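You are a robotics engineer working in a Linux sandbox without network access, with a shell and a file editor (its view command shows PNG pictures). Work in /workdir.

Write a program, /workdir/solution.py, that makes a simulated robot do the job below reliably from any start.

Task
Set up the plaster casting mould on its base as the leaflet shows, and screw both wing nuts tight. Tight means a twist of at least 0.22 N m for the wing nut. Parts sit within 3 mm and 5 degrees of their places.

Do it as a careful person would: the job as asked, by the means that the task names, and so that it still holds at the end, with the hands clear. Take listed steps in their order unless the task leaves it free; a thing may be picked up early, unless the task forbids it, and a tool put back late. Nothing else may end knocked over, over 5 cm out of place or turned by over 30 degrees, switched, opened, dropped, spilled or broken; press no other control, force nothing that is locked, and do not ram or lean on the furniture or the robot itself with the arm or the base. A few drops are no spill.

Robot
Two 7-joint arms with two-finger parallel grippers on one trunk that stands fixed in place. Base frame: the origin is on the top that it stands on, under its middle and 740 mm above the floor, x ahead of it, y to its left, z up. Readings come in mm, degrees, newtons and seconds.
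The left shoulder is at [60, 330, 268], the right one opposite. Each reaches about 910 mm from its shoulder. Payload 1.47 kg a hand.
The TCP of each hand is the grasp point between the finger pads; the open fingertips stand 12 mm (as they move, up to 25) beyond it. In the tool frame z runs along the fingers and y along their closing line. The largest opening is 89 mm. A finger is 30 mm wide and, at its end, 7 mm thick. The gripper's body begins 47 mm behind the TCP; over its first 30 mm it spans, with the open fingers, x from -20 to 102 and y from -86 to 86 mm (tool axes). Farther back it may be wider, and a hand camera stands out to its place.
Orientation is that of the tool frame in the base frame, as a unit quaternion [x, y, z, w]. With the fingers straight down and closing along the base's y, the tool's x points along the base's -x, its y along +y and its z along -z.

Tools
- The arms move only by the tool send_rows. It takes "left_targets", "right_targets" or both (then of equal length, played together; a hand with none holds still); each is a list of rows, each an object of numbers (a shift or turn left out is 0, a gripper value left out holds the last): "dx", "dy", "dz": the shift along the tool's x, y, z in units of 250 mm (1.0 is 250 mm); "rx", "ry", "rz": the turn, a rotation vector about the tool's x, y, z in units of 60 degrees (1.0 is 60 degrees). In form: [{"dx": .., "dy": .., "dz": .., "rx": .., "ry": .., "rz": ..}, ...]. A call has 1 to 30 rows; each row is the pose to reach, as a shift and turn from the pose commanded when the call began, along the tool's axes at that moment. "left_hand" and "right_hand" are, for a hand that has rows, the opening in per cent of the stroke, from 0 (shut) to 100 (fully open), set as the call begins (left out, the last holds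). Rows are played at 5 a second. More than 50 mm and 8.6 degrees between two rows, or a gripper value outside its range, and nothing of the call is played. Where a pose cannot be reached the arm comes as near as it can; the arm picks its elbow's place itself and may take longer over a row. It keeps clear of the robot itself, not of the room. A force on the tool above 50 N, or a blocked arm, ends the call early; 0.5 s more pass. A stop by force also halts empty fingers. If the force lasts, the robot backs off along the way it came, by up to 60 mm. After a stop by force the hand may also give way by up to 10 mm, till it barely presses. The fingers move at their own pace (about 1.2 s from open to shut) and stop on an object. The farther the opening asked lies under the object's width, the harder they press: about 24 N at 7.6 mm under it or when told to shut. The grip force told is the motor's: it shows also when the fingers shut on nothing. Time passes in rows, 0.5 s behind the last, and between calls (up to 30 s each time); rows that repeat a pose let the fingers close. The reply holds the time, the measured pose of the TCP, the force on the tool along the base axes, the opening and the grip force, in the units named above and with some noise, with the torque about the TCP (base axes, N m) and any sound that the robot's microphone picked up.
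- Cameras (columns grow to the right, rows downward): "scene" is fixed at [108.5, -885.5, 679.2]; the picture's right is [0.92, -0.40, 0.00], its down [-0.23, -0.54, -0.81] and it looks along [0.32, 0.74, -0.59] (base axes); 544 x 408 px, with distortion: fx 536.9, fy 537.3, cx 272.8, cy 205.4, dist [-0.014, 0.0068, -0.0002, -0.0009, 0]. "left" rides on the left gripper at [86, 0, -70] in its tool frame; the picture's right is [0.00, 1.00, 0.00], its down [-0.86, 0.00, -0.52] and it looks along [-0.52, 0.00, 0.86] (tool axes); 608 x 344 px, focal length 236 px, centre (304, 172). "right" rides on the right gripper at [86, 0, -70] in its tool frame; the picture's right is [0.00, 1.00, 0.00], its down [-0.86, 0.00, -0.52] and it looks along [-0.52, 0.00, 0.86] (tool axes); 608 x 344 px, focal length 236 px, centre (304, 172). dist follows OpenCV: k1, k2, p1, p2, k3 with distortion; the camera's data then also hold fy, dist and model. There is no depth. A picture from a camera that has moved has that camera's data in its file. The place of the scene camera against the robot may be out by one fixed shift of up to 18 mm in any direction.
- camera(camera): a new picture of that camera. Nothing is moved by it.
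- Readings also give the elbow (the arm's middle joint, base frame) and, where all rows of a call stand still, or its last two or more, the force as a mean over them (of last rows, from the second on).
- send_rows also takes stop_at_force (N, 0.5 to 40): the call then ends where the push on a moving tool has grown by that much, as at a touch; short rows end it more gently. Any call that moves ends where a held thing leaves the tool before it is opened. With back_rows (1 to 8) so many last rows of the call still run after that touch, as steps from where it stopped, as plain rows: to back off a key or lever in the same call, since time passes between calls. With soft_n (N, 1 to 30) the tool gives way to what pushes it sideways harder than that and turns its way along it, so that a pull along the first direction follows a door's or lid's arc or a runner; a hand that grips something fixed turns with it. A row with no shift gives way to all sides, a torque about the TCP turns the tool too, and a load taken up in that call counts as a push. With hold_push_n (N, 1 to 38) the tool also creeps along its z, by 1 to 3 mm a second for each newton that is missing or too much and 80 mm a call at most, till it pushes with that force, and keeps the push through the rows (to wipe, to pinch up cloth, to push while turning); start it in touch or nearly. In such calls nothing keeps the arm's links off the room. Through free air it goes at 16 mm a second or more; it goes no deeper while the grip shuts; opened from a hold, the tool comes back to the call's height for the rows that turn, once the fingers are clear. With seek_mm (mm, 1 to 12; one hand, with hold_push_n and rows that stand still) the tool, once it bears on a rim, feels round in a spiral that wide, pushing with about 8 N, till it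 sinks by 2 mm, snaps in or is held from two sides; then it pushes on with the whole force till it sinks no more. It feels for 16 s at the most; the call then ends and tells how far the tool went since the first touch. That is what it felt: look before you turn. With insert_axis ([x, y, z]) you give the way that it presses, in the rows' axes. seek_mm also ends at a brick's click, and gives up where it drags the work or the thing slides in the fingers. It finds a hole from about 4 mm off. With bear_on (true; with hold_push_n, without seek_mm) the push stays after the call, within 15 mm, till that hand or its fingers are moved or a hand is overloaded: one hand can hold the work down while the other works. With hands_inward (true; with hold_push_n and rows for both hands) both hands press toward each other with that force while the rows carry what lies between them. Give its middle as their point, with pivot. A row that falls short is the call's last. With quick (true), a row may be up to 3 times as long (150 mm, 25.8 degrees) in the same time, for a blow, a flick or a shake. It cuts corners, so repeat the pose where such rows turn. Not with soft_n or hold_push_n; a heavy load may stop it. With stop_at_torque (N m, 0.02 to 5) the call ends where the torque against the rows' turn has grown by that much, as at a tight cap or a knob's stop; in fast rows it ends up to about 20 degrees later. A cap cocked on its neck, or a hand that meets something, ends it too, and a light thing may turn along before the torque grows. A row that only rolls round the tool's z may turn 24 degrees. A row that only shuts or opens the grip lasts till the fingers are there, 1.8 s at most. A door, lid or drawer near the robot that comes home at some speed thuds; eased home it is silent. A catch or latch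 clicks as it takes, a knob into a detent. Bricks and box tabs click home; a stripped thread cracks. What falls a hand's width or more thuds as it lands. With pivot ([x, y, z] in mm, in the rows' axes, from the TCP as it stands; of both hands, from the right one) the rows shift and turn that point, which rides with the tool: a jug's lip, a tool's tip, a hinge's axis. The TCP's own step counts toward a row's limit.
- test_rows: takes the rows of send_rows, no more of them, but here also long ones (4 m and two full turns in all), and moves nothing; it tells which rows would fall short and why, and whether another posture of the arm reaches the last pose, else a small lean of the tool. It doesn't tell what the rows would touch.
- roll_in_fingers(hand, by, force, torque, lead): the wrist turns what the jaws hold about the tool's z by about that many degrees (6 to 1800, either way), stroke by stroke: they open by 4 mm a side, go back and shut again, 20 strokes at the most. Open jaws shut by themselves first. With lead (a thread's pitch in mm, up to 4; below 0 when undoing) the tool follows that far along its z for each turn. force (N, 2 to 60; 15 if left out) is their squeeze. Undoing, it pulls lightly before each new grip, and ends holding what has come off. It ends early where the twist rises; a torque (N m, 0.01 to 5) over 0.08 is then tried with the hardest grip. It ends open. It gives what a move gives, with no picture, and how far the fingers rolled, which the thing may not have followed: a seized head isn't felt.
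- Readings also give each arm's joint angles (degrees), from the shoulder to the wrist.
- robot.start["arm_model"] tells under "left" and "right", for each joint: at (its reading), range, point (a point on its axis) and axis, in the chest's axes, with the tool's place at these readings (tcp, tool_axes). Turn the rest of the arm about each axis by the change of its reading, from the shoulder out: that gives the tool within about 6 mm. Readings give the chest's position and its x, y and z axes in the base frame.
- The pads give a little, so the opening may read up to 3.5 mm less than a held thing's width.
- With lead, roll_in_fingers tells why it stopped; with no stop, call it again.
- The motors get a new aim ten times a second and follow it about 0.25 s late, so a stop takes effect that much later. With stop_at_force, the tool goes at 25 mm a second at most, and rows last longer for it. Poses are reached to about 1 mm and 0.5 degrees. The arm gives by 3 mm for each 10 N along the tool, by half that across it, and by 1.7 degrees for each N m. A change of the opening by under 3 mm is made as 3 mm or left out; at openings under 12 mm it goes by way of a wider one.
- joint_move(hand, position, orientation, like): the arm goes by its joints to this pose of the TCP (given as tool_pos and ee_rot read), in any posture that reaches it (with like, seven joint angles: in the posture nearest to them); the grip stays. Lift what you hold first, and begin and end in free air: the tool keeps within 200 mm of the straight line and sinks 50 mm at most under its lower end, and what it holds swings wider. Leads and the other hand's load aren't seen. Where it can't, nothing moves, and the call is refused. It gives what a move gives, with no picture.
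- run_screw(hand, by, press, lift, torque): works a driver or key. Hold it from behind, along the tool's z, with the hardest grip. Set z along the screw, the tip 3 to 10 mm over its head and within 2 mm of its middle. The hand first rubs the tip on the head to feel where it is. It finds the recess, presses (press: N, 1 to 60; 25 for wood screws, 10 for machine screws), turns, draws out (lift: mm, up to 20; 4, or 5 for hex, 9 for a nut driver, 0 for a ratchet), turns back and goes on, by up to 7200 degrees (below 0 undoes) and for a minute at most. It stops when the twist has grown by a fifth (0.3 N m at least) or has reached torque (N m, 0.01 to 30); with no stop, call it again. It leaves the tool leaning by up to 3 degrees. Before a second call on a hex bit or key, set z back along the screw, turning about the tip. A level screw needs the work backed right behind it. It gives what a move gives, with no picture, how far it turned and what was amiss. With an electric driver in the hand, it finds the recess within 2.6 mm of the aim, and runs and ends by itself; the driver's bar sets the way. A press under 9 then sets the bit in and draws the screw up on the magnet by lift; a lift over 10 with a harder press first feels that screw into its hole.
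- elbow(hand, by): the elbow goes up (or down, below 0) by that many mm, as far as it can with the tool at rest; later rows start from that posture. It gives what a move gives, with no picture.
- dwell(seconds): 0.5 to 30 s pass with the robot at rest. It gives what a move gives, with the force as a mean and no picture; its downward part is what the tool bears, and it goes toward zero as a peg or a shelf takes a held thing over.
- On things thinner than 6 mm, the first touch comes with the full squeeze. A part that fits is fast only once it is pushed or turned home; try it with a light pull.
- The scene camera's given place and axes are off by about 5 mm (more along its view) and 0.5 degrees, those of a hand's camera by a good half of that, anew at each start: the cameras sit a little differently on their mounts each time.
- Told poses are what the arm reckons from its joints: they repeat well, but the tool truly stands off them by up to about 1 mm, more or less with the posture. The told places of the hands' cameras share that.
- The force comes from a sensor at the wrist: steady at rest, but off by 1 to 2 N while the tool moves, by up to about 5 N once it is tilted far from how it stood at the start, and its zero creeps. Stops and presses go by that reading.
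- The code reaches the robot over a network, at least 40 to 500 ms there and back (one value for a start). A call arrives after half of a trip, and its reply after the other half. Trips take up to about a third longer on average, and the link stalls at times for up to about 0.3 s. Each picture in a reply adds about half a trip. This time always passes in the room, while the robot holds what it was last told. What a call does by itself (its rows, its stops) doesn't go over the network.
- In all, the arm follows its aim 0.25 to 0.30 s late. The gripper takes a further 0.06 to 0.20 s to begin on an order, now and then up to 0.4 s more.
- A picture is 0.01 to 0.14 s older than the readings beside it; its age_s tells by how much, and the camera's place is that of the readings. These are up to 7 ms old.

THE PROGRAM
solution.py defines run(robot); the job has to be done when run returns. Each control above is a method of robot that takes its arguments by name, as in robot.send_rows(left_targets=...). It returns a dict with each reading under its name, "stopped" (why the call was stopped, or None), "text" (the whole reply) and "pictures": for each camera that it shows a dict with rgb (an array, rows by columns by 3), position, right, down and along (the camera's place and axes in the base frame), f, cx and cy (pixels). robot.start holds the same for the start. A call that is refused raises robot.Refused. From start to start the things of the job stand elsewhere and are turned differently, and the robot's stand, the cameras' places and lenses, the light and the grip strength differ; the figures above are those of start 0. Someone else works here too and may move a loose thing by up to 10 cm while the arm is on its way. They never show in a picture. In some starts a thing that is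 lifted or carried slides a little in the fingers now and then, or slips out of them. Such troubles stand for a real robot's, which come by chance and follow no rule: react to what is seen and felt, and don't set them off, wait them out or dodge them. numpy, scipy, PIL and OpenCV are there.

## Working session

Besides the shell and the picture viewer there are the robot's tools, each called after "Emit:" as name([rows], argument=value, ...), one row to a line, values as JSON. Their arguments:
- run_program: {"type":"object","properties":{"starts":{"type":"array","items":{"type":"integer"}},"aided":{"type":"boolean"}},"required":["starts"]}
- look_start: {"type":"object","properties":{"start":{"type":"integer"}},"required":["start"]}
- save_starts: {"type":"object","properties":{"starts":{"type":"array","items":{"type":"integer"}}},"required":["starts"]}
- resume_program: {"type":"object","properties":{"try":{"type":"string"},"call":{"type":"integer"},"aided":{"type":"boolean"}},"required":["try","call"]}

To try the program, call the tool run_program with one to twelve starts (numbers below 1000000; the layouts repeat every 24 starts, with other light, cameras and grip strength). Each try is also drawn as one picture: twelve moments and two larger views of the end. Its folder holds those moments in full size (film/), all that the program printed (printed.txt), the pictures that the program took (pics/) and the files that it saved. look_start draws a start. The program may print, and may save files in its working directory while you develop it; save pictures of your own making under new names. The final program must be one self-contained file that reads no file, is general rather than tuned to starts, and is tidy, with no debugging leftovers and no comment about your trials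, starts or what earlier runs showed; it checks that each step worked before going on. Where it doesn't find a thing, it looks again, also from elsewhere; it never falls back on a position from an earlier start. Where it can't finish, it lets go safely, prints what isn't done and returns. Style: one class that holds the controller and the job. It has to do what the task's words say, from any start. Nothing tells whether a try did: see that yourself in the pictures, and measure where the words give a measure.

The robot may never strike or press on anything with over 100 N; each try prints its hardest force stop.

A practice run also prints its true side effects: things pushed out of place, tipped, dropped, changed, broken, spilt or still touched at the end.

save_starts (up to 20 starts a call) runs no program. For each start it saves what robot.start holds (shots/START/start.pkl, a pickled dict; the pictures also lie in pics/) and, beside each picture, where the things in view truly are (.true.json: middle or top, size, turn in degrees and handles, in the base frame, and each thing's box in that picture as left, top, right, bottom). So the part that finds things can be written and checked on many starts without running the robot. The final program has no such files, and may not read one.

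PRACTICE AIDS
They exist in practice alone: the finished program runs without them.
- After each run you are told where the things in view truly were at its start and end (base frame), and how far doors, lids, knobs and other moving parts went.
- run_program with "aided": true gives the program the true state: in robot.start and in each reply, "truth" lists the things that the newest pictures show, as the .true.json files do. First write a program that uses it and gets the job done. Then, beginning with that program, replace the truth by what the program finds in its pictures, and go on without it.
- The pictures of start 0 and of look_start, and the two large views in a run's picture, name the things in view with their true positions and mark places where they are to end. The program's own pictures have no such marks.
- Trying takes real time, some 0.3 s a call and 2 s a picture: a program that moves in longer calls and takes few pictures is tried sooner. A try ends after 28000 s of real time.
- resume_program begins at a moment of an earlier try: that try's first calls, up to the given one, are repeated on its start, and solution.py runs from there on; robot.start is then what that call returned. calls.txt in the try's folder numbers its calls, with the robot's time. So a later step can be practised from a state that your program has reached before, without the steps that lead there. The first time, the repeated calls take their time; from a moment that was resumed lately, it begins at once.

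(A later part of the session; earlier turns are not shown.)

```bash
cd /workdir && sed -n 420,831p src/job.py
```

```text
                costs = gives[2] + takes[2] + backs[1] + grip.cost + self.put_cost(part, taker, grip, lays)
                found += [Record(pose=pose, grip=grip, giving=giving, taking=taking, cost=cost) for pose, giving, taking, cost
                          in zip(poses, gives[0], backs[0], costs) if np.isfinite(cost)]
        return sorted(found, key=lambda meeting: meeting.cost)

    # ------------------------------------------------------------ taking and putting

    def reach_for(self, way):
        """Shuts the fingers on the part that way, unless it turns out to be elsewhere; tells whether it did."""
        hand, part, grip = way.hand, way.part, way.grip

        def target(height=None):
            tool = unrolled(part.kind, part.pose) @ grip.pose
            back = Z - tool[2, 1] * tool[:3, 1]
            return tool if height is None else shift(*back * (height - tool[2, 3]) / back[2]) @ tool

        self.tried[hand, grip.name] += 0.3
        if not self.travel(hand, raised(target()), way.angles):
            self.tried[hand, grip.name] += 2
            return False
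        self.set_gap(hand, way.gap)
        views, planned = [], target()
        for height in (TRAVEL_HEIGHT, max(carry(part.pose, part.kind.shape.corners)[:, 2].max() + 45, planned[2, 3] + 20)):
            if views:
                self.approach(hand, target(height))
            views.append(self.picture(hand))
            self.follow(part, views)
            if apart(FINGER_ENDS, target(), planned) > 15:
                return False
        self.tried[hand, grip.name] += 1
        self.approach(hand, target(self.aim[hand][2, 3]))
        if self.feel(hand, target(), 3.0, 5.0) < 2.0:
            self.set_gap(hand, 0)
            if -4 < self.gap(hand) - grip.width < 2.5:
                return True
            self.set_gap(hand, way.gap)
        self.lose(part)
        raise RuntimeError(f"the grip on the {part.kind.name} failed")

    def take(self, way):
        if self.reach_for(way):
            source = unrolled(way.part.kind, way.part.pose)
            slid = (inverse(self.tool(way.hand)) @ source @ way.grip.pose)[:3, 3] * (1, 0, 1)
            self.load = Record(hand=way.hand, part=way.part, width=way.grip.width, source=source,
                               held=shift(*slid) @ inverse(way.grip.pose))
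            self.rise(way.hand)
        return self.load is not None

    def check_load(self):
        load = self.load
        if load and self.gap(load.hand) < load.width - 5:
            self.load = None
            self.lose(load.part, self.tool(load.hand) @ load.held)
            raise RuntimeError(f"the {load.part.kind.name} slipped out of the fingers")

    def look_at_load(self):
        """Takes a picture and finds in it how the load now sits between the fingers."""
        load = self.load
        view = self.picture(load.hand)
        load.part.pose = locate_held(view, load.part.kind, view.tool @ load.held, load.width)
        self.note("held", load, view)
        load.held = inverse(view.tool) @ load.part.pose
        view.blockers.append((load.part.kind.shape, load.part.pose))
        return view

    def carry_to(self, goals, sweep=0):
        """Brings the load over the goal that is easiest to reach; tells which that is."""
        load = self.load
        tools = [shift(z=load.part.kind.slack) @ goal @ inverse(load.held) for goal in goals]
        angles, _, costs = self.ease(load.hand, tools, [[load.width + 4]] * len(goals), load.part, sweep)
        for best in np.argsort(costs)[:np.isfinite(costs).sum()]:
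            if self.travel(load.hand, raised(tools[best]), angles[best]):
                return best
        raise RuntimeError(f"the {load.part.kind.name} can't be brought to its place")

    def let_go(self):
        """Opens the fingers as far as there is room for them, up to a little more than is needed."""
        load, self.load = self.load, None
        roomy = clearance(hand_shape(load.width + 14), self.tool(load.hand), self.obstacles(load.part)) > 1
        self.set_gap(load.hand, load.width + (14 if roomy else 5))

    def set_down(self, goals):
        """Puts the load down in one of the goal poses."""
        load = self.load
        goal = goals[self.carry_to(goals)]
        for height in (60, 25):
            self.look_at_load()
            self.approach(load.hand, shift(z=height) @ goal @ inverse(load.held))
        self.feel(load.hand, shift(z=-4) @ goal @ inverse(load.held), 1.5, 3.0)
        self.let_go()
        load.part.pose = goal
        self.rise(load.hand)

    def hand_over(self, meetings):
        """Passes the load to the other hand."""
        load, giver, taker = self.load, self.load.hand, other_than(self.load.hand)
        for meeting in meetings[:5]:
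            grip = meeting.grip
            if not self.travel(giver, meeting.pose @ inverse(load.held), meeting.giving):
                continue
            self.set_gap(taker, grip.width + 22)
            if not self.swing(taker, meeting.pose @ grip.pose @ shift(z=-130), meeting.taking):
                continue
            self.look_at_load()
            for back in (35, 0):
                self.approach(taker, load.part.pose @ grip.pose @ shift(z=-back))
            self.set_gap(taker, 0)
            if -4 < self.gap(taker) - grip.width < 2.5:
                self.load = Record(hand=taker, part=load.part, width=grip.width, source=load.source, held=inverse(grip.pose))
                self.withdraw(giver, load.width + 16)
                return
            self.withdraw(taker, grip.width + 22)
        raise RuntimeError(f"the {load.part.kind.name} can't be passed to the other hand")

    def withdraw(self, hand, gap):
        self.set_gap(hand, gap)
        self.move(hand, self.aim[hand] @ shift(z=-130))
        self.park(hand)

    def relay(self, part, goals=(), sweep=0):
        """Lays the part upright on a free spot, where a grip is to be had that brings it to its goals.

        A lying nut is let go leaning, so that it tips onto its hub; other parts are turned over between the hands."""
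        kind, source, spots = part.kind, unrolled(part.kind, part.pose), self.free_spots(part)
        if goals and spots:
            onward = self.ways(part, spots, goals, [grip for grip in kind.grips if grip.cost < 4], sweep, 6)
            spots = [spots[number] for number in sorted({way.source for way in onward})] or spots
        if not spots:
            raise RuntimeError(f"there is no room for the {kind.name}")
        grips = odd_grips(kind, source) + (kind.grips if source[2, 2] > 0.7 else [])
        for rest in (NUT_LEANING, NUT_LYING) if lying_nut(kind, source) else (np.eye(4),):
            lays = [spot @ rest for spot in spots]
            for way in self.ways(part, [source], lays, grips)[:1]:
                if self.take(way):
                    self.set_down(lays)
                    if rest is NUT_LEANING:
                        part.pose = part.pose @ inverse(rest) @ shift(y=6)
                return
        for way in self.takes(part, [source], grips)[:12] if kind is not WING_NUT else ():
            meetings = self.meetings(way, spots)
            if meetings:
                if self.take(way):
                    self.hand_over(meetings)
                    self.set_down(spots)
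                return
        self.lose(part)
        raise RuntimeError(f"no grip on the {kind.name} is within reach")

    def fetch(self, kind, seat, sweep=0):
        """Takes up a loose part of that kind, with a grip that can bring it to the seat."""
        loose = [part for part in self.parts if part.kind is kind and part.seat is None]
        if all(part.pose is None for part in loose):
            self.search(loose[0])
        loose = [part for part in loose if part.pose is not None]
        for _ in range(6):
            goals = variants(kind, self.base.pose @ seat)
            ways = [way for part in loose if part.pose[2, 2] > 0.7 for way in self.ways(part, [part.pose], goals, kind.grips, sweep)]
            if not ways:
                self.relay(min(loose, key=lambda part: self.tried[id(part)]), goals, sweep)
            elif self.take(min(ways, key=lambda way: way.cost)):
                return
        raise RuntimeError(f"no grip brings the {kind.name} to its place")

    def press_home(self, above, wide):
        """Lowers the load to above(0), keeping wide at first; tells how far above its seat it ends."""
        hand, kind = self.load.hand, self.load.part.kind

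        def short():
            return self.tool(hand)[2, 3] - above(0)[2, 3]

        if not wide or self.feel(hand, above(8, wide), 2.0, 5.0) < 2:
            if wide:
                self.move(hand, above(8))
            self.feel(hand, above(-1.5), 2.0, 5.0)
        self.note("peck", self.load, short())
        down = (-self.aim[hand][2, :3]).tolist()
        if kind.bored and short() > kind.entry - 5:
            self.play(hand, [np.zeros(6)] * 2, hold_push_n=5.0, seek_mm=4.0, insert_axis=down)
            self.note("seek", self.load, short())
        if kind.slack < short() < kind.entry - (5 if kind.bored else 8):
            self.feel(hand, shift(z=-short() - 4) @ self.aim[hand], 2.0, 12.0)
            self.note("firm", self.load, short())
        if kind.slack < short() < min(kind.entry - 8, 10):
            circle = [[1.3 * np.cos(angle), 1.3 * np.sin(angle), 0, 0, 0, 0] for angle in np.arange(12) * np.pi / 4]
            self.play(hand, circle + [np.zeros(6)] * 2, hold_push_n=5.0, insert_axis=down)
            self.note("wiggle", self.load, short())
        return short()

    def insert(self, seat, sweep=0):
        """Lowers the load into its seat on the base, feeling around where it doesn't go in at once; tells its seat."""
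        load, kind = self.load, self.load.part.kind
        outward = turn(Z, np.degrees(np.arctan2(seat[1, 3], seat[0, 3])) if seat[:2, 3].any() else 90)
        wide = kind.wide * seat[:2, 3].any()

        def above(height, out=0.0, peck=(0, 0)):
            offset = carry(outward, (kind.peck * peck[0] + out, kind.peck * peck[1], height))
            return self.base.pose @ shift(*offset) @ seat @ inverse(load.held)

        def watch():
            views[1:] = [self.look_at_load()]
            before = self.base.pose
            self.follow(self.base, views)
            return apart(BASE, self.base.pose, before) < 12

        for _ in range(3):
            seat, views = variants(kind, seat)[self.carry_to(variants(kind, self.base.pose @ seat), sweep)], []
            if not watch():
                continue
            self.approach(load.hand, above(max(kind.entry + 12, 32)))
            for peck in PECKS[:5 if kind.bored else None]:
                if not watch():
                    break
                self.approach(load.hand, above(kind.entry + 3, wide, peck))
                short = self.press_home(partial(above, peck=peck), wide)
                if short <= kind.slack:
                    if kind.shape is MOULD:
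                        self.move(load.hand, shift(*1.5 * (self.base.pose @ outward)[:3, 0]) @ self.aim[load.hand])
                    return seat
                self.move(load.hand, shift(z=kind.entry + 8 - short) @ self.aim[load.hand])
            else:
                break
        raise RuntimeError(f"the {kind.name} doesn't go into its place")

    def confirm(self, hand, part, seat):
        """Draws the hand up and makes sure that the part is in its seat."""
        self.move(hand, shift(z=55) @ self.aim[hand])
        kind, views, part.pose = part.kind, [self.picture(hand)], self.base.pose @ seat
        self.follow(self.base, views)
        wanted, free = self.base.pose @ seat, 0.1 if kind.bored else 1.0
        ranges = span(6, 1) * free, span(3, 1) * free, np.arange(0, 9, 2), [0], [0], [0]
        pose, sharp = locate(views, kind, wanted, level_frame(kind, wanted), ranges, (3 * free, 3 * free, 2, 0.5, 1, 1),
                             self.obstacles(part))
        self.note("confirm", part, inverse(wanted) @ pose, sharp)
        if sharp < 0.2 or apart(kind.shape, pose, wanted) > 3.5:
            self.lose(part, wanted)
            raise RuntimeError(f"the {kind.name} doesn't seem to sit in its place")
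        part.seat, part.pose = seat, wanted

    def place(self, kind, seat):
        self.fetch(kind, seat)
        load = self.load
        seat = self.insert(seat)
        self.let_go()
        self.confirm(load.hand, load.part, seat)

    # ------------------------------------------------------------ the wing nuts

    def twist(self, hand):
        """The torque that the hand feels about the upright, as a mean of several readings."""
        readings = []
        for seconds in (1.0, 0.5, 0.5, 0.5):
            self.reading = self.robot.dwell(seconds=seconds)
            readings.append(self.reading[hand + "_wrist_torque"][2])
        self.note("twist", hand, np.array(readings))
        return np.mean(readings)

    def roll(self, hand, degrees, pace=22.5, sink=0.0, **options):
        count = int(np.ceil(abs(degrees) / pace))
        return self.play(hand, np.linspace(0, [0, 0, sink, 0, 0, degrees], count + 1)[1:], **options)

    def roll_back(self, hand, goal):
        """Opens the fingers past the wings and goes half a turn back, to the goal."""
        self.set_gap(hand, PAST_WINGS)
        way = step_of(inverse(self.aim[hand]) @ goal)
        way[3:] = 0, 0, wrap(heading(self.aim[hand]) - heading(goal) + 180) - 180
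        self.play(hand, np.linspace(0, way, 10)[1:])
        if length((self.aim[hand] - self.tool(hand))[:3, 3]) > 1:
            self.aim[hand] = self.tool(hand)
        self.move(hand, goal)

    def run_down(self, hand, start):
        """Turns the nut on in strokes of half a turn, and by small steps once it resists; tells whether it got tight."""
        strokes, wary, idle = 0, 0, self.reading[hand + "_wrist_torque"][2]
        for _ in range(90):
            turned = wrap(heading(start) - heading(self.tool(hand)) - 90) + 90
            if turned > 175:
                strokes, turned = strokes + 1, turned - 180
                self.roll_back(hand, shift(z=max(4 - strokes * PITCH / 2, 0)) @ start @ turn(Z, turned))
                idle = self.reading[hand + "_wrist_torque"][2]
                self.set_gap(hand, 0)
            if not 12 < self.gap(hand) < 24 or strokes > 30:
                break
            if wary:
                twist = self.twist(hand) - idle
                if twist > TIGHT:
                    return True
                wary -= twist < 0.1
                self.roll(hand, np.clip((TIGHT - twist) * 40, 3, 8), 4)
            elif strokes in (0, 1, 16, 17):
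                wary = 7 * (not self.roll(hand, 180 - turned, 12, hold_push_n=4.0, stop_at_torque=0.12))
            else:
                wary = 7 * (not self.roll(hand, 180 - turned, sink=PITCH / 2, stop_at_torque=0.12))
            self.note("stroke", hand)
        return False

    def regrip(self, nut):
        """Grips a nut that is on its stud already, with room to turn it; tells with which hand."""
        for way in self.takes(nut, [nut.pose], WING_NUT.grips):
            angles, _, costs = self.ease(way.hand, [nut.pose @ way.grip.pose], [[way.gap]], nut, SWEEP)
            way.angles = angles[0]
            if np.isfinite(costs[0]) and self.reach_for(way):
                return way.hand
        raise RuntimeError("the wing nut on the stud is out of reach")

    def screw(self, kind, seat):
        nut = self.loose_at(kind, seat)
        if nut:
            hand = self.regrip(nut)
        else:
            self.fetch(kind, seat, SWEEP)
            hand, nut = self.load.hand, self.load.part
            self.insert(seat, SWEEP)
            self.load = None
        stud = raised(shift(*(self.base.pose @ seat)[:3, 3]), CLAMP_TOP)
        start = stud @ shift(z=1) @ turn(Z, heading(self.aim[hand]) + 180) @ kind.grips[0].pose
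        tight = self.run_down(hand, start)
        self.set_gap(hand, PAST_WINGS)
        if not tight:
            self.lose(nut, stud)
            raise RuntimeError("the wing nut doesn't get tight")
        self.confirm(hand, nut, inverse(self.base.pose) @ stud @ turn(Z, heading(self.tool(hand)) + WING_LAG))

    # ------------------------------------------------------------ the job

    def read_leaflet(self):
        """The leaflet's steps: what goes where on the base."""
        near = -np.sign(self.base.pose[0, 1])
        ends = [turn(Z, yaw) for yaw in (0, 180)]
        return [(self.place, BLUE, shift(0, -29 * near, BASE_TOP)), (self.place, PINK, shift(0, 29 * near, BASE_TOP)),
                *[(self.place, LONG, shift(0, y, GROOVE_FLOOR)) for y in (0, GROOVE_Y, -GROOVE_Y)],
                *[(self.place, END, end @ shift(-NOTCH_X, 0, BASE_TOP) @ turn(Z, 90)) for end in ends],
                *[(self.place, BLOCK, end @ shift(-STUD_X, 0, BASE_TOP)) for end in ends],
                *[(self.screw, WING_NUT, end @ shift(-STUD_X, 0, THREAD_TOP)) for end in ends]]

    def undone(self):
        return [(action, kind, seat) for action, kind, seat in self.steps if not any(
            part.kind is kind and part.seat is not None and length((part.seat - seat)[:2, 3]) < 5 for part in self.parts)]

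    def loose_at(self, kind, seat):
        """The part of that kind, if any, that has got to the seat without being counted as set there."""
        wanted = self.base.pose @ seat
        for part in self.parts:
            if part.kind is kind and part.seat is None and part.pose is not None:
                if kind is WING_NUT and part.pose[2, 2] > 0.9 and length((part.pose - wanted)[:3, 3] * (1, 1, 0.3)) < 4:
                    return part
                if apart(kind.shape, nearest_variant(kind, part.pose, wanted), wanted) < 3:
                    return part
        return None

    def tidy_up(self):
        """Empties the hands, finds what is lost and takes off the base what has no place where it lies."""
        for hand in HANDS:
            self.rise(hand)
        if self.base.pose is None and self.load:
            self.set_down([self.load.source])
        if self.load:
            self.set_down(self.free_spots(self.load.part) if self.load.held[2, 2] < -0.7 else [self.load.source])
        for part in [self.base, *self.parts]:
            if part.lost is not None:
                views = self.search(part)
                if length((part.pose - self.base.pose)[:2, 3]) < 200 and not self.inspect(views):
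                    raise RuntimeError("a part has been knocked out of its place")
        kept = []
        for _, kind, seat in self.undone():
            part = self.loose_at(kind, seat)
            kept.append(part)
            if part and kind is not WING_NUT:
                part.seat = nearest_variant(kind, seat, inverse(self.base.pose) @ part.pose)
        for part in self.parts:
            if part.seat is None and part.pose is not None and not any(part is other for other in kept):
                while clearance(WORK_SPACE, self.base.pose, [(part.kind.shape, part.pose)]) < 0 and self.tried[id(part)] < 8:
                    self.tried[id(part)] += 1
                    self.relay(part)

    def work_on(self):
        """Does the steps that are left, in their order, and looks the whole over."""
        if not self.steps:
            self.take_stock()
            self.steps = self.read_leaflet()
        self.tidy_up()
        for action, kind, seat in self.undone():
            action(kind, seat)
            self.tried.clear()
        if not self.inspect(self.look_around(self.base.pose[:3, 3])):
            raise RuntimeError("a part is out of its place")

    def leave(self):
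        """Lowers what a hand still holds till it rests, lets go of it, and takes both hands clear."""
        with suppress(RuntimeError):
            if self.load:
                self.feel(self.load.hand, raised(self.aim[self.load.hand], 0), force=3.0)
                self.let_go()
        for hand in HANDS:
            self.park(hand)

    def do_job(self):
        for _ in range(MOST_SETBACKS):
            try:
                self.work_on()
                break
            except (RuntimeError, self.robot.Refused) as setback:
                print("Setback:", setback)
        self.leave()
        missing = [kind.name for _, kind, _ in self.undone()] if self.steps else ["all parts"]
        print("Not set or not tight: " + ", ".join(missing) if missing else "The mould is set up and both wing nuts are tight.")

    def note(self, *what):
        pass


def run(robot):
    MouldSetter(robot).do_job()
```

```bash
cd /workdir && sed -n 1,340p src/vis.py
```

```text
"""Sets up the plaster casting mould as its leaflet shows and screws both wing nuts tight.

Lengths are in mm, angles in degrees, poses are 4 x 4 matrices in the base frame.
"""
from collections import Counter
from contextlib import suppress
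from functools import lru_cache, partial
from types import SimpleNamespace as Record

import cv2
import numpy as np
from scipy.spatial import ConvexHull
from scipy.spatial.transform import Rotation

X, Y, Z = np.eye(3)


# ---------------------------------------------------------------- poses

def shift(x=0.0, y=0.0, z=0.0):
    pose = np.eye(4)
    pose[:3, 3] = x, y, z
    return pose


def turn(axis, degrees):
    pose = np.eye(4)
    pose[:3, :3] = cv2.Rodrigues(np.radians(degrees) * np.asarray(axis, float))[0]
    return pose


def nudge(step):
    """The pose for a shift (first three numbers) and a rotation vector (last three); for rows of those, as many poses."""
    pose = np.tile(np.eye(4), (*step.shape[:-1], 1, 1))
    pose[..., :3, 3], pose[..., :3, :3] = step[..., :3], Rotation.from_rotvec(step[..., 3:], degrees=True).as_matrix()
    return pose


def step_of(pose):
    return np.r_[pose[:3, 3], Rotation.from_matrix(pose[:3, :3]).as_rotvec(degrees=True)]


def inverse(pose):
    return np.linalg.inv(pose)


def carry(pose, points):
    return np.asarray(points, float) @ pose[:3, :3].T + pose[:3, 3]


def heading(pose):
    return np.degrees(np.arctan2(pose[1, 0], pose[0, 0]))


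def wrap(degrees, period=360.0):
    return (degrees + period / 2) % period - period / 2


def length(vectors):
    return np.linalg.norm(vectors, axis=-1)


def unit(vectors):
    return vectors / (length(vectors)[..., None] + 1e-12)


# ---------------------------------------------------------------- shapes, as unions of convex solids

def box(x, y, z):
    return np.array([[a, b, c] for a in x for b in y for c in z], float)


def plate(outline, thickness):
    return np.array([[x, side * thickness / 2, z] for x, z in outline for side in (-1, 1)], float)


def post(x, radius, z, sides=16):
    angles = np.arange(sides) * 2 * np.pi / sides
    return np.array([[x + radius * np.cos(a), radius * np.sin(a), c] for a in angles for c in z])


def bevelled(x0, x1, z0, z1, bevel, thickness):
    """A plate with its two corners at z1 cut off."""
    below = z1 - bevel * np.sign(z1 - z0)
    return plate([(x0, z0), (x1, z0), (x1, below), (x1 - bevel, z1), (x0 + bevel, z1), (x0, below)], thickness)


def make_shape(solids, spacing=3.0):
    """The faces of each solid, points spread along all edges, and points well inside."""
    faces, points, along, core = [], [], [], []
    for corners in solids:
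        hull, first = ConvexHull(corners), len(points)
        faces.append(np.unique(hull.equations.round(5), axis=0))
        for i, neighbours in enumerate(hull.neighbors):
            for k, j in enumerate(neighbours):
                if i < j and hull.equations[i, :3] @ hull.equations[j, :3] < 0.999:
                    a, b = corners[np.delete(hull.simplices[i], k)]
                    count = max(1, round(min(length(b - a) / spacing, 2.5 * length(b - a) ** 0.5)))
                    points += [a + (b - a) * (n + 0.5) / count for n in range(count)]
                    along += [unit(b - a)] * count
        core += [(point + corners.mean(0)) / 2 for point in points[first::3]]
    corners = np.vstack(solids)
    middle = (corners.min(0) + corners.max(0)) / 2
    return Record(faces=faces, corners=corners, points=np.array(points), along=np.array(along), core=np.array(core),
                  middle=middle, radius=length(corners - middle).max())


def cast(shape, eye, targets):
    """Where the rays from eye to the targets first meet the shape (1 is at the target), and its normal there."""
    rays = targets - eye
    first, normal = np.full(len(rays), np.inf), np.zeros((len(rays), 3))
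    for faces in shape.faces:
        slope = rays @ faces[:, :3].T + 1e-12
        reach = -(faces[:, :3] @ eye + faces[:, 3]) / slope
        entering = np.where(slope < 0, reach, -np.inf)
        enter = entering.max(1)
        hit = (enter < np.where(slope > 0, reach, np.inf).min(1)) & (enter > 0) & (enter < first)
        first[hit] = enter[hit]
        normal[hit] = faces[entering[hit].argmax(1), :3]
    return first, normal


def depth_in(shape, points):
    """How deep each point lies in the shape; below zero outside it."""
    return np.max([-(points @ faces[:, :3].T + faces[:, 3]).max(1) for faces in shape.faces], axis=0)


def clearance(shape, pose, others, most=25.0, by="points"):
    """The least room between the shape and the others, up to most; by "core" it tells how deeply they overlap."""
    for other, place in others:
        relative = inverse(pose) @ place
        if length(carry(relative, other.middle) - shape.middle) < shape.radius + other.radius + most:
            for solid, points in ((shape, carry(relative, getattr(other, by))),
                                  (other, carry(inverse(relative), getattr(shape, by)))):
                near = ((points > solid.corners.min(0) - most) & (points < solid.corners.max(0) + most)).all(1)
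                if near.any():
                    most = min(most, -depth_in(solid, points[near]).max())
                if most < -2:
                    return most
    return most


def visible_edges(shape, eye, up, margin):
    """Edge points seen from eye: the way out across each, whether it is on the outline or a top face, and its weight."""
    seen = (1 - cast(shape, eye, shape.points)[0]) * length(shape.points - eye) < 0.3
    points, spread = shape.points[seen], np.cross(shape.along[seen], unit(shape.points[seen] - eye))
    offsets = np.array([-margin, -0.1, 0.1, margin])[:, None, None]
    reach, normal = cast(shape, eye, (points + offsets * unit(spread)).reshape(-1, 3))
    reach, normal = np.minimum(reach.reshape(4, -1), 9.0), normal.reshape(4, -1, 3)
    hit, step = reach < 9, abs(np.diff(reach, axis=0)) * length(points - eye) > 3
    outline = (hit[1] != hit[2]) & (hit[0] == hit[1]) & (hit[2] == hit[3])
    alike = (normal[:-1] * normal[1:]).sum(2)
    crease = hit.all(0) & ((alike[1] < 0.8) | step[1]) & (alike[0] > 0.9) & (alike[2] > 0.9)
    level = np.where(hit[1:3], normal[1:3] @ up, -2)
    across = unit(spread) * np.where(level[0] >= level[1], 1, -1)[:, None]
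    return [values[outline | crease] for values in (points, across, outline, level.max(0) > 0.8, length(spread))]


# ---------------------------------------------------------------- the parts; each has its origin under its middle

BASE_TOP, GROOVE_FLOOR, STUD_TOP = 18.0, 13.0, 88.0
STUD_X, GROOVE_Y, NOTCH_X = 113.0, 58.2, 70.5
FRAME_TOP, CLAMP_TOP, HUB_HEIGHT, RACK_FLOOR = 62.0, 72.0, 10.0, 6.0
WING = [(7.5, 1.0), (18.0, 12.5), (18.0, 18.0), (14.3, 20.0), (6.5, 10.0)]

BASE = make_shape([box((-135, 135), (-85, 85), (0, 16.5)), bevelled(-85, 85, 13, BASE_TOP, 1.5, 193)[:, [1, 0, 2]],
                   bevelled(-135, -96, 13, BASE_TOP, 1.5, 170), bevelled(96, 135, 13, BASE_TOP, 1.5, 170)], 4.0)
SEAMS = np.array([(x, y, BASE_TOP - 0.7) for x in (-95.3, 95.3) for y in range(-80, 81, 4) if abs(abs(y) - 29) < 21 or abs(y) > 66])
STUDS = make_shape([post(side * STUD_X, 4.0, (BASE_TOP, STUD_TOP), 6) for side in (-1, 1)])
MOULD, SQUEEZED_MOULD = (make_shape([box((-65, 65), (-half, half), (0, 19))], 2.0) for half in (24, 23.25))
LONG_BOARD = make_shape([box((-95, 95), (-4.5, 4.5), (0, 27))] + [
    bevelled(a, b, 26, 49, 2, 9) for a, b in ((-95, -75.7), (-65.3, 65.3), (75.7, 95))], 1.5)
END_BOARD = make_shape([box((-80, 80), (-4.5, 4.5), (22, 44))] + [
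    bevelled(a, b, 23, 0, 2, 9) for a, b in ((-80, -63.4), (-53, -5.2), (5.2, 53), (63.4, 80))], 1.5)
CLAMP = make_shape([box((-14, 14), (-12, 12), (0, 45)), box((-14, 46), (-12, 12), (44, 54))], 1.5)
NUT = make_shape([post(0, 8.0, (0, HUB_HEIGHT))] + [
    plate([(side * r, h) for r, h in WING], 3.5) for side in (-1, 1)], 1.0)
RACK = make_shape([box((-64, 64), (5.5 * side, 20 * side), (0, 16)) for side in (-1, 1)], 8.0)
POLE = make_shape([post(20, 52, (0, 105), 12), post(0, 35, (0, 700), 8)], 15.0)
OWN_COLUMN = make_shape([post(0, 63, (0, 12)), post(0, 52, (0, 600), 12)], 15.0)
OTHER_ARM = make_shape([post(0, 125, (0, 600), 12)], 15.0)
FOREARM = make_shape([post(0, 85, (-75, 200), 8)], 15.0)
WORK_SPACE = make_shape([box((-135, 135), (-85, 85), (10, 120))], 15.0)
LEAFLET = make_shape([plate([(-5, 0), (190, 0), (145, 265)], 430)], 10.0)

# Colour ranges against the bench's green: log(red / green), log(blue / green), blue plus half of red, brightness.
ANY = (-9.0, 9.0)
VARNISH = ((0.16, 0.68), ANY, (0.14, 0.36), (0.35, 1.5))
COLOURS = {
    "bench": [((-0.12, 0.09), (-0.20, 0.11), ANY, (0.15, 1.9))],
    "wood": [((0.12, 0.38), (-0.50, 0.09), ANY, (0.30, 3.0))],
    "pink": [((0.27, 0.75), (0.07, 0.45), (0.32, 9.0), (0.45, 3.0))],
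    "blue": [((-0.90, -0.10), (0.22, 0.90), ANY, (0.25, 3.0))],
    "varnish": [VARNISH],
    "brown": [VARNISH, ((0.33, 0.95), (-0.60, 0.10), ANY, (0.10, 0.90))],
    "yellow": [((0.12, 0.60), (-4.0, -0.50), ANY, (0.40, 3.0)), ((0.12, 0.40), (-0.60, -0.25), ANY, (1.2, 3.0))],
    "steel": [((-0.05, 0.22), (0.09, 0.42), ANY, (0.25, 3.0))],
    "white": [((0.02, 0.22), (0.03, 0.35), ANY, (1.00, 3.0))],
}


# ---------------------------------------------------------------- the hand, in the tool's axes

FULL_GAP = 89.0


def fingertip(gap):
    """How far the fingertips stand beyond the TCP; their linkage swings them out as they close."""
    return np.sqrt(55.0 ** 2 - (gap / 2 - 9) ** 2) - 30.0


def finger_solids(gap, grow=0.0):
    tip, inner, solids = fingertip(gap), gap / 2, []
    width = (-16 - grow, 16 + grow)
    for side in (-1, 1):
        solids += [box(width, side * np.array([inner - grow, inner + 7 + grow]), (tip - 45, tip + grow)),
                   box(width, side * np.array([inner, inner + 13 + grow]), (tip - 45, tip - 10 + grow)),
                   np.vstack([box(width, side * np.array([inner + 1, inner + 19 + grow]), (tip - 38 + grow,)),
                              box(width, side * np.array([inner + 4, 55 + 0.36 * gap + grow]), (tip - 66, tip - 85))])]
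    return solids


FINGER_ENDS = make_shape([box((-14.7, 15), side * (FULL_GAP / 2 + np.array([0.2, 7.6])), (-30, fingertip(FULL_GAP) - 1.4))
                          for side in (-1, 1)], 1.0)


@lru_cache
def hand_shape(gap):
    body = [box((-38, 38), (-56, 56), (-130, -45)), box((-62, 102), (-24, 24), (-130, -66)),
            post(0, 58, (-280, -130), 10)]
    return make_shape(finger_solids(gap) + body, 5.0)


# ---------------------------------------------------------------- pictures

MAP_CELL, GAMMA = 2.0, 2.2


def chroma(rgb):
    logs = np.log(cv2.GaussianBlur(rgb, (0, 0), 0.7) + 4.0)
    return logs[..., 0] - logs[..., 1], logs[..., 2] - logs[..., 1]


def bench_colour(pictures):
    """The commonest greenish colour, which all other colours are judged against."""
    rgb = np.vstack([picture["rgb"] for picture in pictures]).astype(np.float32)
    red, blue = chroma(rgb)
    chosen = (red < 0.1) & (blue < -0.08) & (red + blue < -0.16) & (rgb[..., 1] > 60)
    for spread in (0.1, 0.06, 0.04):
        chosen = (np.hypot(red - np.median(red[chosen]), blue - np.median(blue[chosen])) < spread) & (rgb[..., 1] > 60)
    return np.median(red[chosen]), np.median(blue[chosen])


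def told_pose(picture):
    pose = shift(*picture["position"])
    pose[:3, :3] = Rotation.from_matrix(np.transpose([picture[axis] for axis in ("right", "down", "along")])).as_matrix()
    return pose


def make_view(picture, bench, camera, misfit, gap):
    """camera is the camera's told pose on the tool, misfit its true pose against the told one."""
    told = told_pose(picture)
    tool = told @ inverse(camera)
    rgb = picture["rgb"].astype(np.float32)
    matrix = np.array([[picture["f"], 0, picture["cx"]], [0, picture.get("fy", picture["f"]), picture["cy"]], [0, 0, 1]])
    if "dist" in picture:
        rgb = cv2.undistort(rgb, matrix, np.asarray(picture["dist"], float))
    red, blue = np.subtract(chroma(rgb), np.float32(bench)[:, None, None])
    fingers = finger_solids(gap, 1.0)
    light = cv2.GaussianBlur(rgb ** GAMMA, (0, 0), 0.6)
    view = Record(light=light, rgb=light ** (1 / GAMMA), told=told, pose=told @ misfit, tool=tool, maps={},
                  focal=matrix[[0, 1], [0, 1]], centre=matrix[:2, 2] - 0.5, clear=np.ones_like(red),
                  tones=(red, blue, blue + red / 2, rgb.max(2) / 118), blockers=[(make_shape(fingers, 50.0), tool)])
    for corners in fingers:
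        cv2.fillConvexPoly(view.clear, cv2.convexHull(project(view, carry(tool, corners)).astype(np.int32)), 0.0)
    return view


def colour_map(view, colour):
    """How well each pixel fits the colour, from 0 to 1."""
    if colour not in view.maps:
        inside = [[np.minimum(tone - low, high - tone) / soft
                   for tone, (low, high), soft in zip(view.tones, ranges, (0.08, 0.08, 0.06, 0.1))]
                  for ranges in COLOURS[colour]]
        view.maps[colour] = np.clip(np.min(inside, axis=1).max(0) + 0.5, 0, 1).astype(np.float32)
    return view.maps[colour]


def project(view, points):
    local = (points - view.pose[:3, 3]) @ view.pose[:3, :3]
    return local[..., :2] / np.maximum(local[..., 2:], 1.0) * view.focal + view.centre


def on_level(view, pixels, height):
    """Where the pixels' rays meet the level plane at that height."""
    rays = np.c_[(pixels - view.centre) / view.focal, np.ones(len(pixels))] @ view.pose[:3, :3].T
    return view.pose[:3, 3] + rays * ((height - view.pose[2, 3]) / np.minimum(rays[:, 2], -0.05))[:, None]


def in_picture(view, pixels, border=2):
    return ((pixels > border) & (pixels < np.array(view.rgb.shape[1::-1]) - 1 - border)).all(-1)


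def unblocked(view, points, blockers=()):
    free = in_picture(view, project(view, points))
    for shape, pose in [*view.blockers, *blockers]:
        eye, targets = carry(inverse(pose), view.pose[:3, 3]), carry(inverse(pose), points)
        near = free & (length(np.cross(unit(targets - eye), shape.middle - eye)) < shape.radius)
        if near.any():
            free[near] = cast(shape, eye, targets[near])[0] > 0.998
    return free


def sample(image, pixels):
    pixels = pixels.astype(np.float32)
    return cv2.remap(image, pixels[..., 0], pixels[..., 1], cv2.INTER_LINEAR, borderMode=cv2.BORDER_REPLICATE)


def edges_in_view(view, shape, pose, blockers=()):
    """The shape's edges that nothing hides from the view; those that run in a rare direction weigh more."""
    eye = carry(inverse(pose), view.pose[:3, 3])
    margin = np.clip(2.0 * length(shape.middle - eye) / view.focal[0], 0.5, 1.6)
    points, across, *more = visible_edges(shape, eye, pose[2, :3], margin)
    sides = carry(pose, np.vstack([points - margin * across, points + margin * across]))
    free = unblocked(view, sides, blockers).reshape(2, -1).all(0)
    points, across, outline, top, weight = (values[free] for values in (points, across, *more))
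    weight = weight / (((across @ across.T) ** 2) @ weight + 3) ** 0.6
    return points, across, outline, top, weight * len(weight) / (weight.sum() + 1e-9)


def colour_fit(inner, outer, outline, top):
    """How well the colours on both sides suit an edge; steep faces mirror their surroundings, so they tell nothing."""
    return np.where(top, (0.2 + 0.8 * inner) * (1 - 0.4 * outer * outline), 0.8)


def match(view, colour, edges, poses, band):
    """For each pose, how well the picture shows these edges to within band, from 0 to 1."""
    points, across, outline, top, weight = edges
    sides = [project(view, (points + offset * across) @ poses[:, :3, :3].transpose(0, 2, 1) + poses[:, None, :3, 3])
             for offset in (-band, band)]
```

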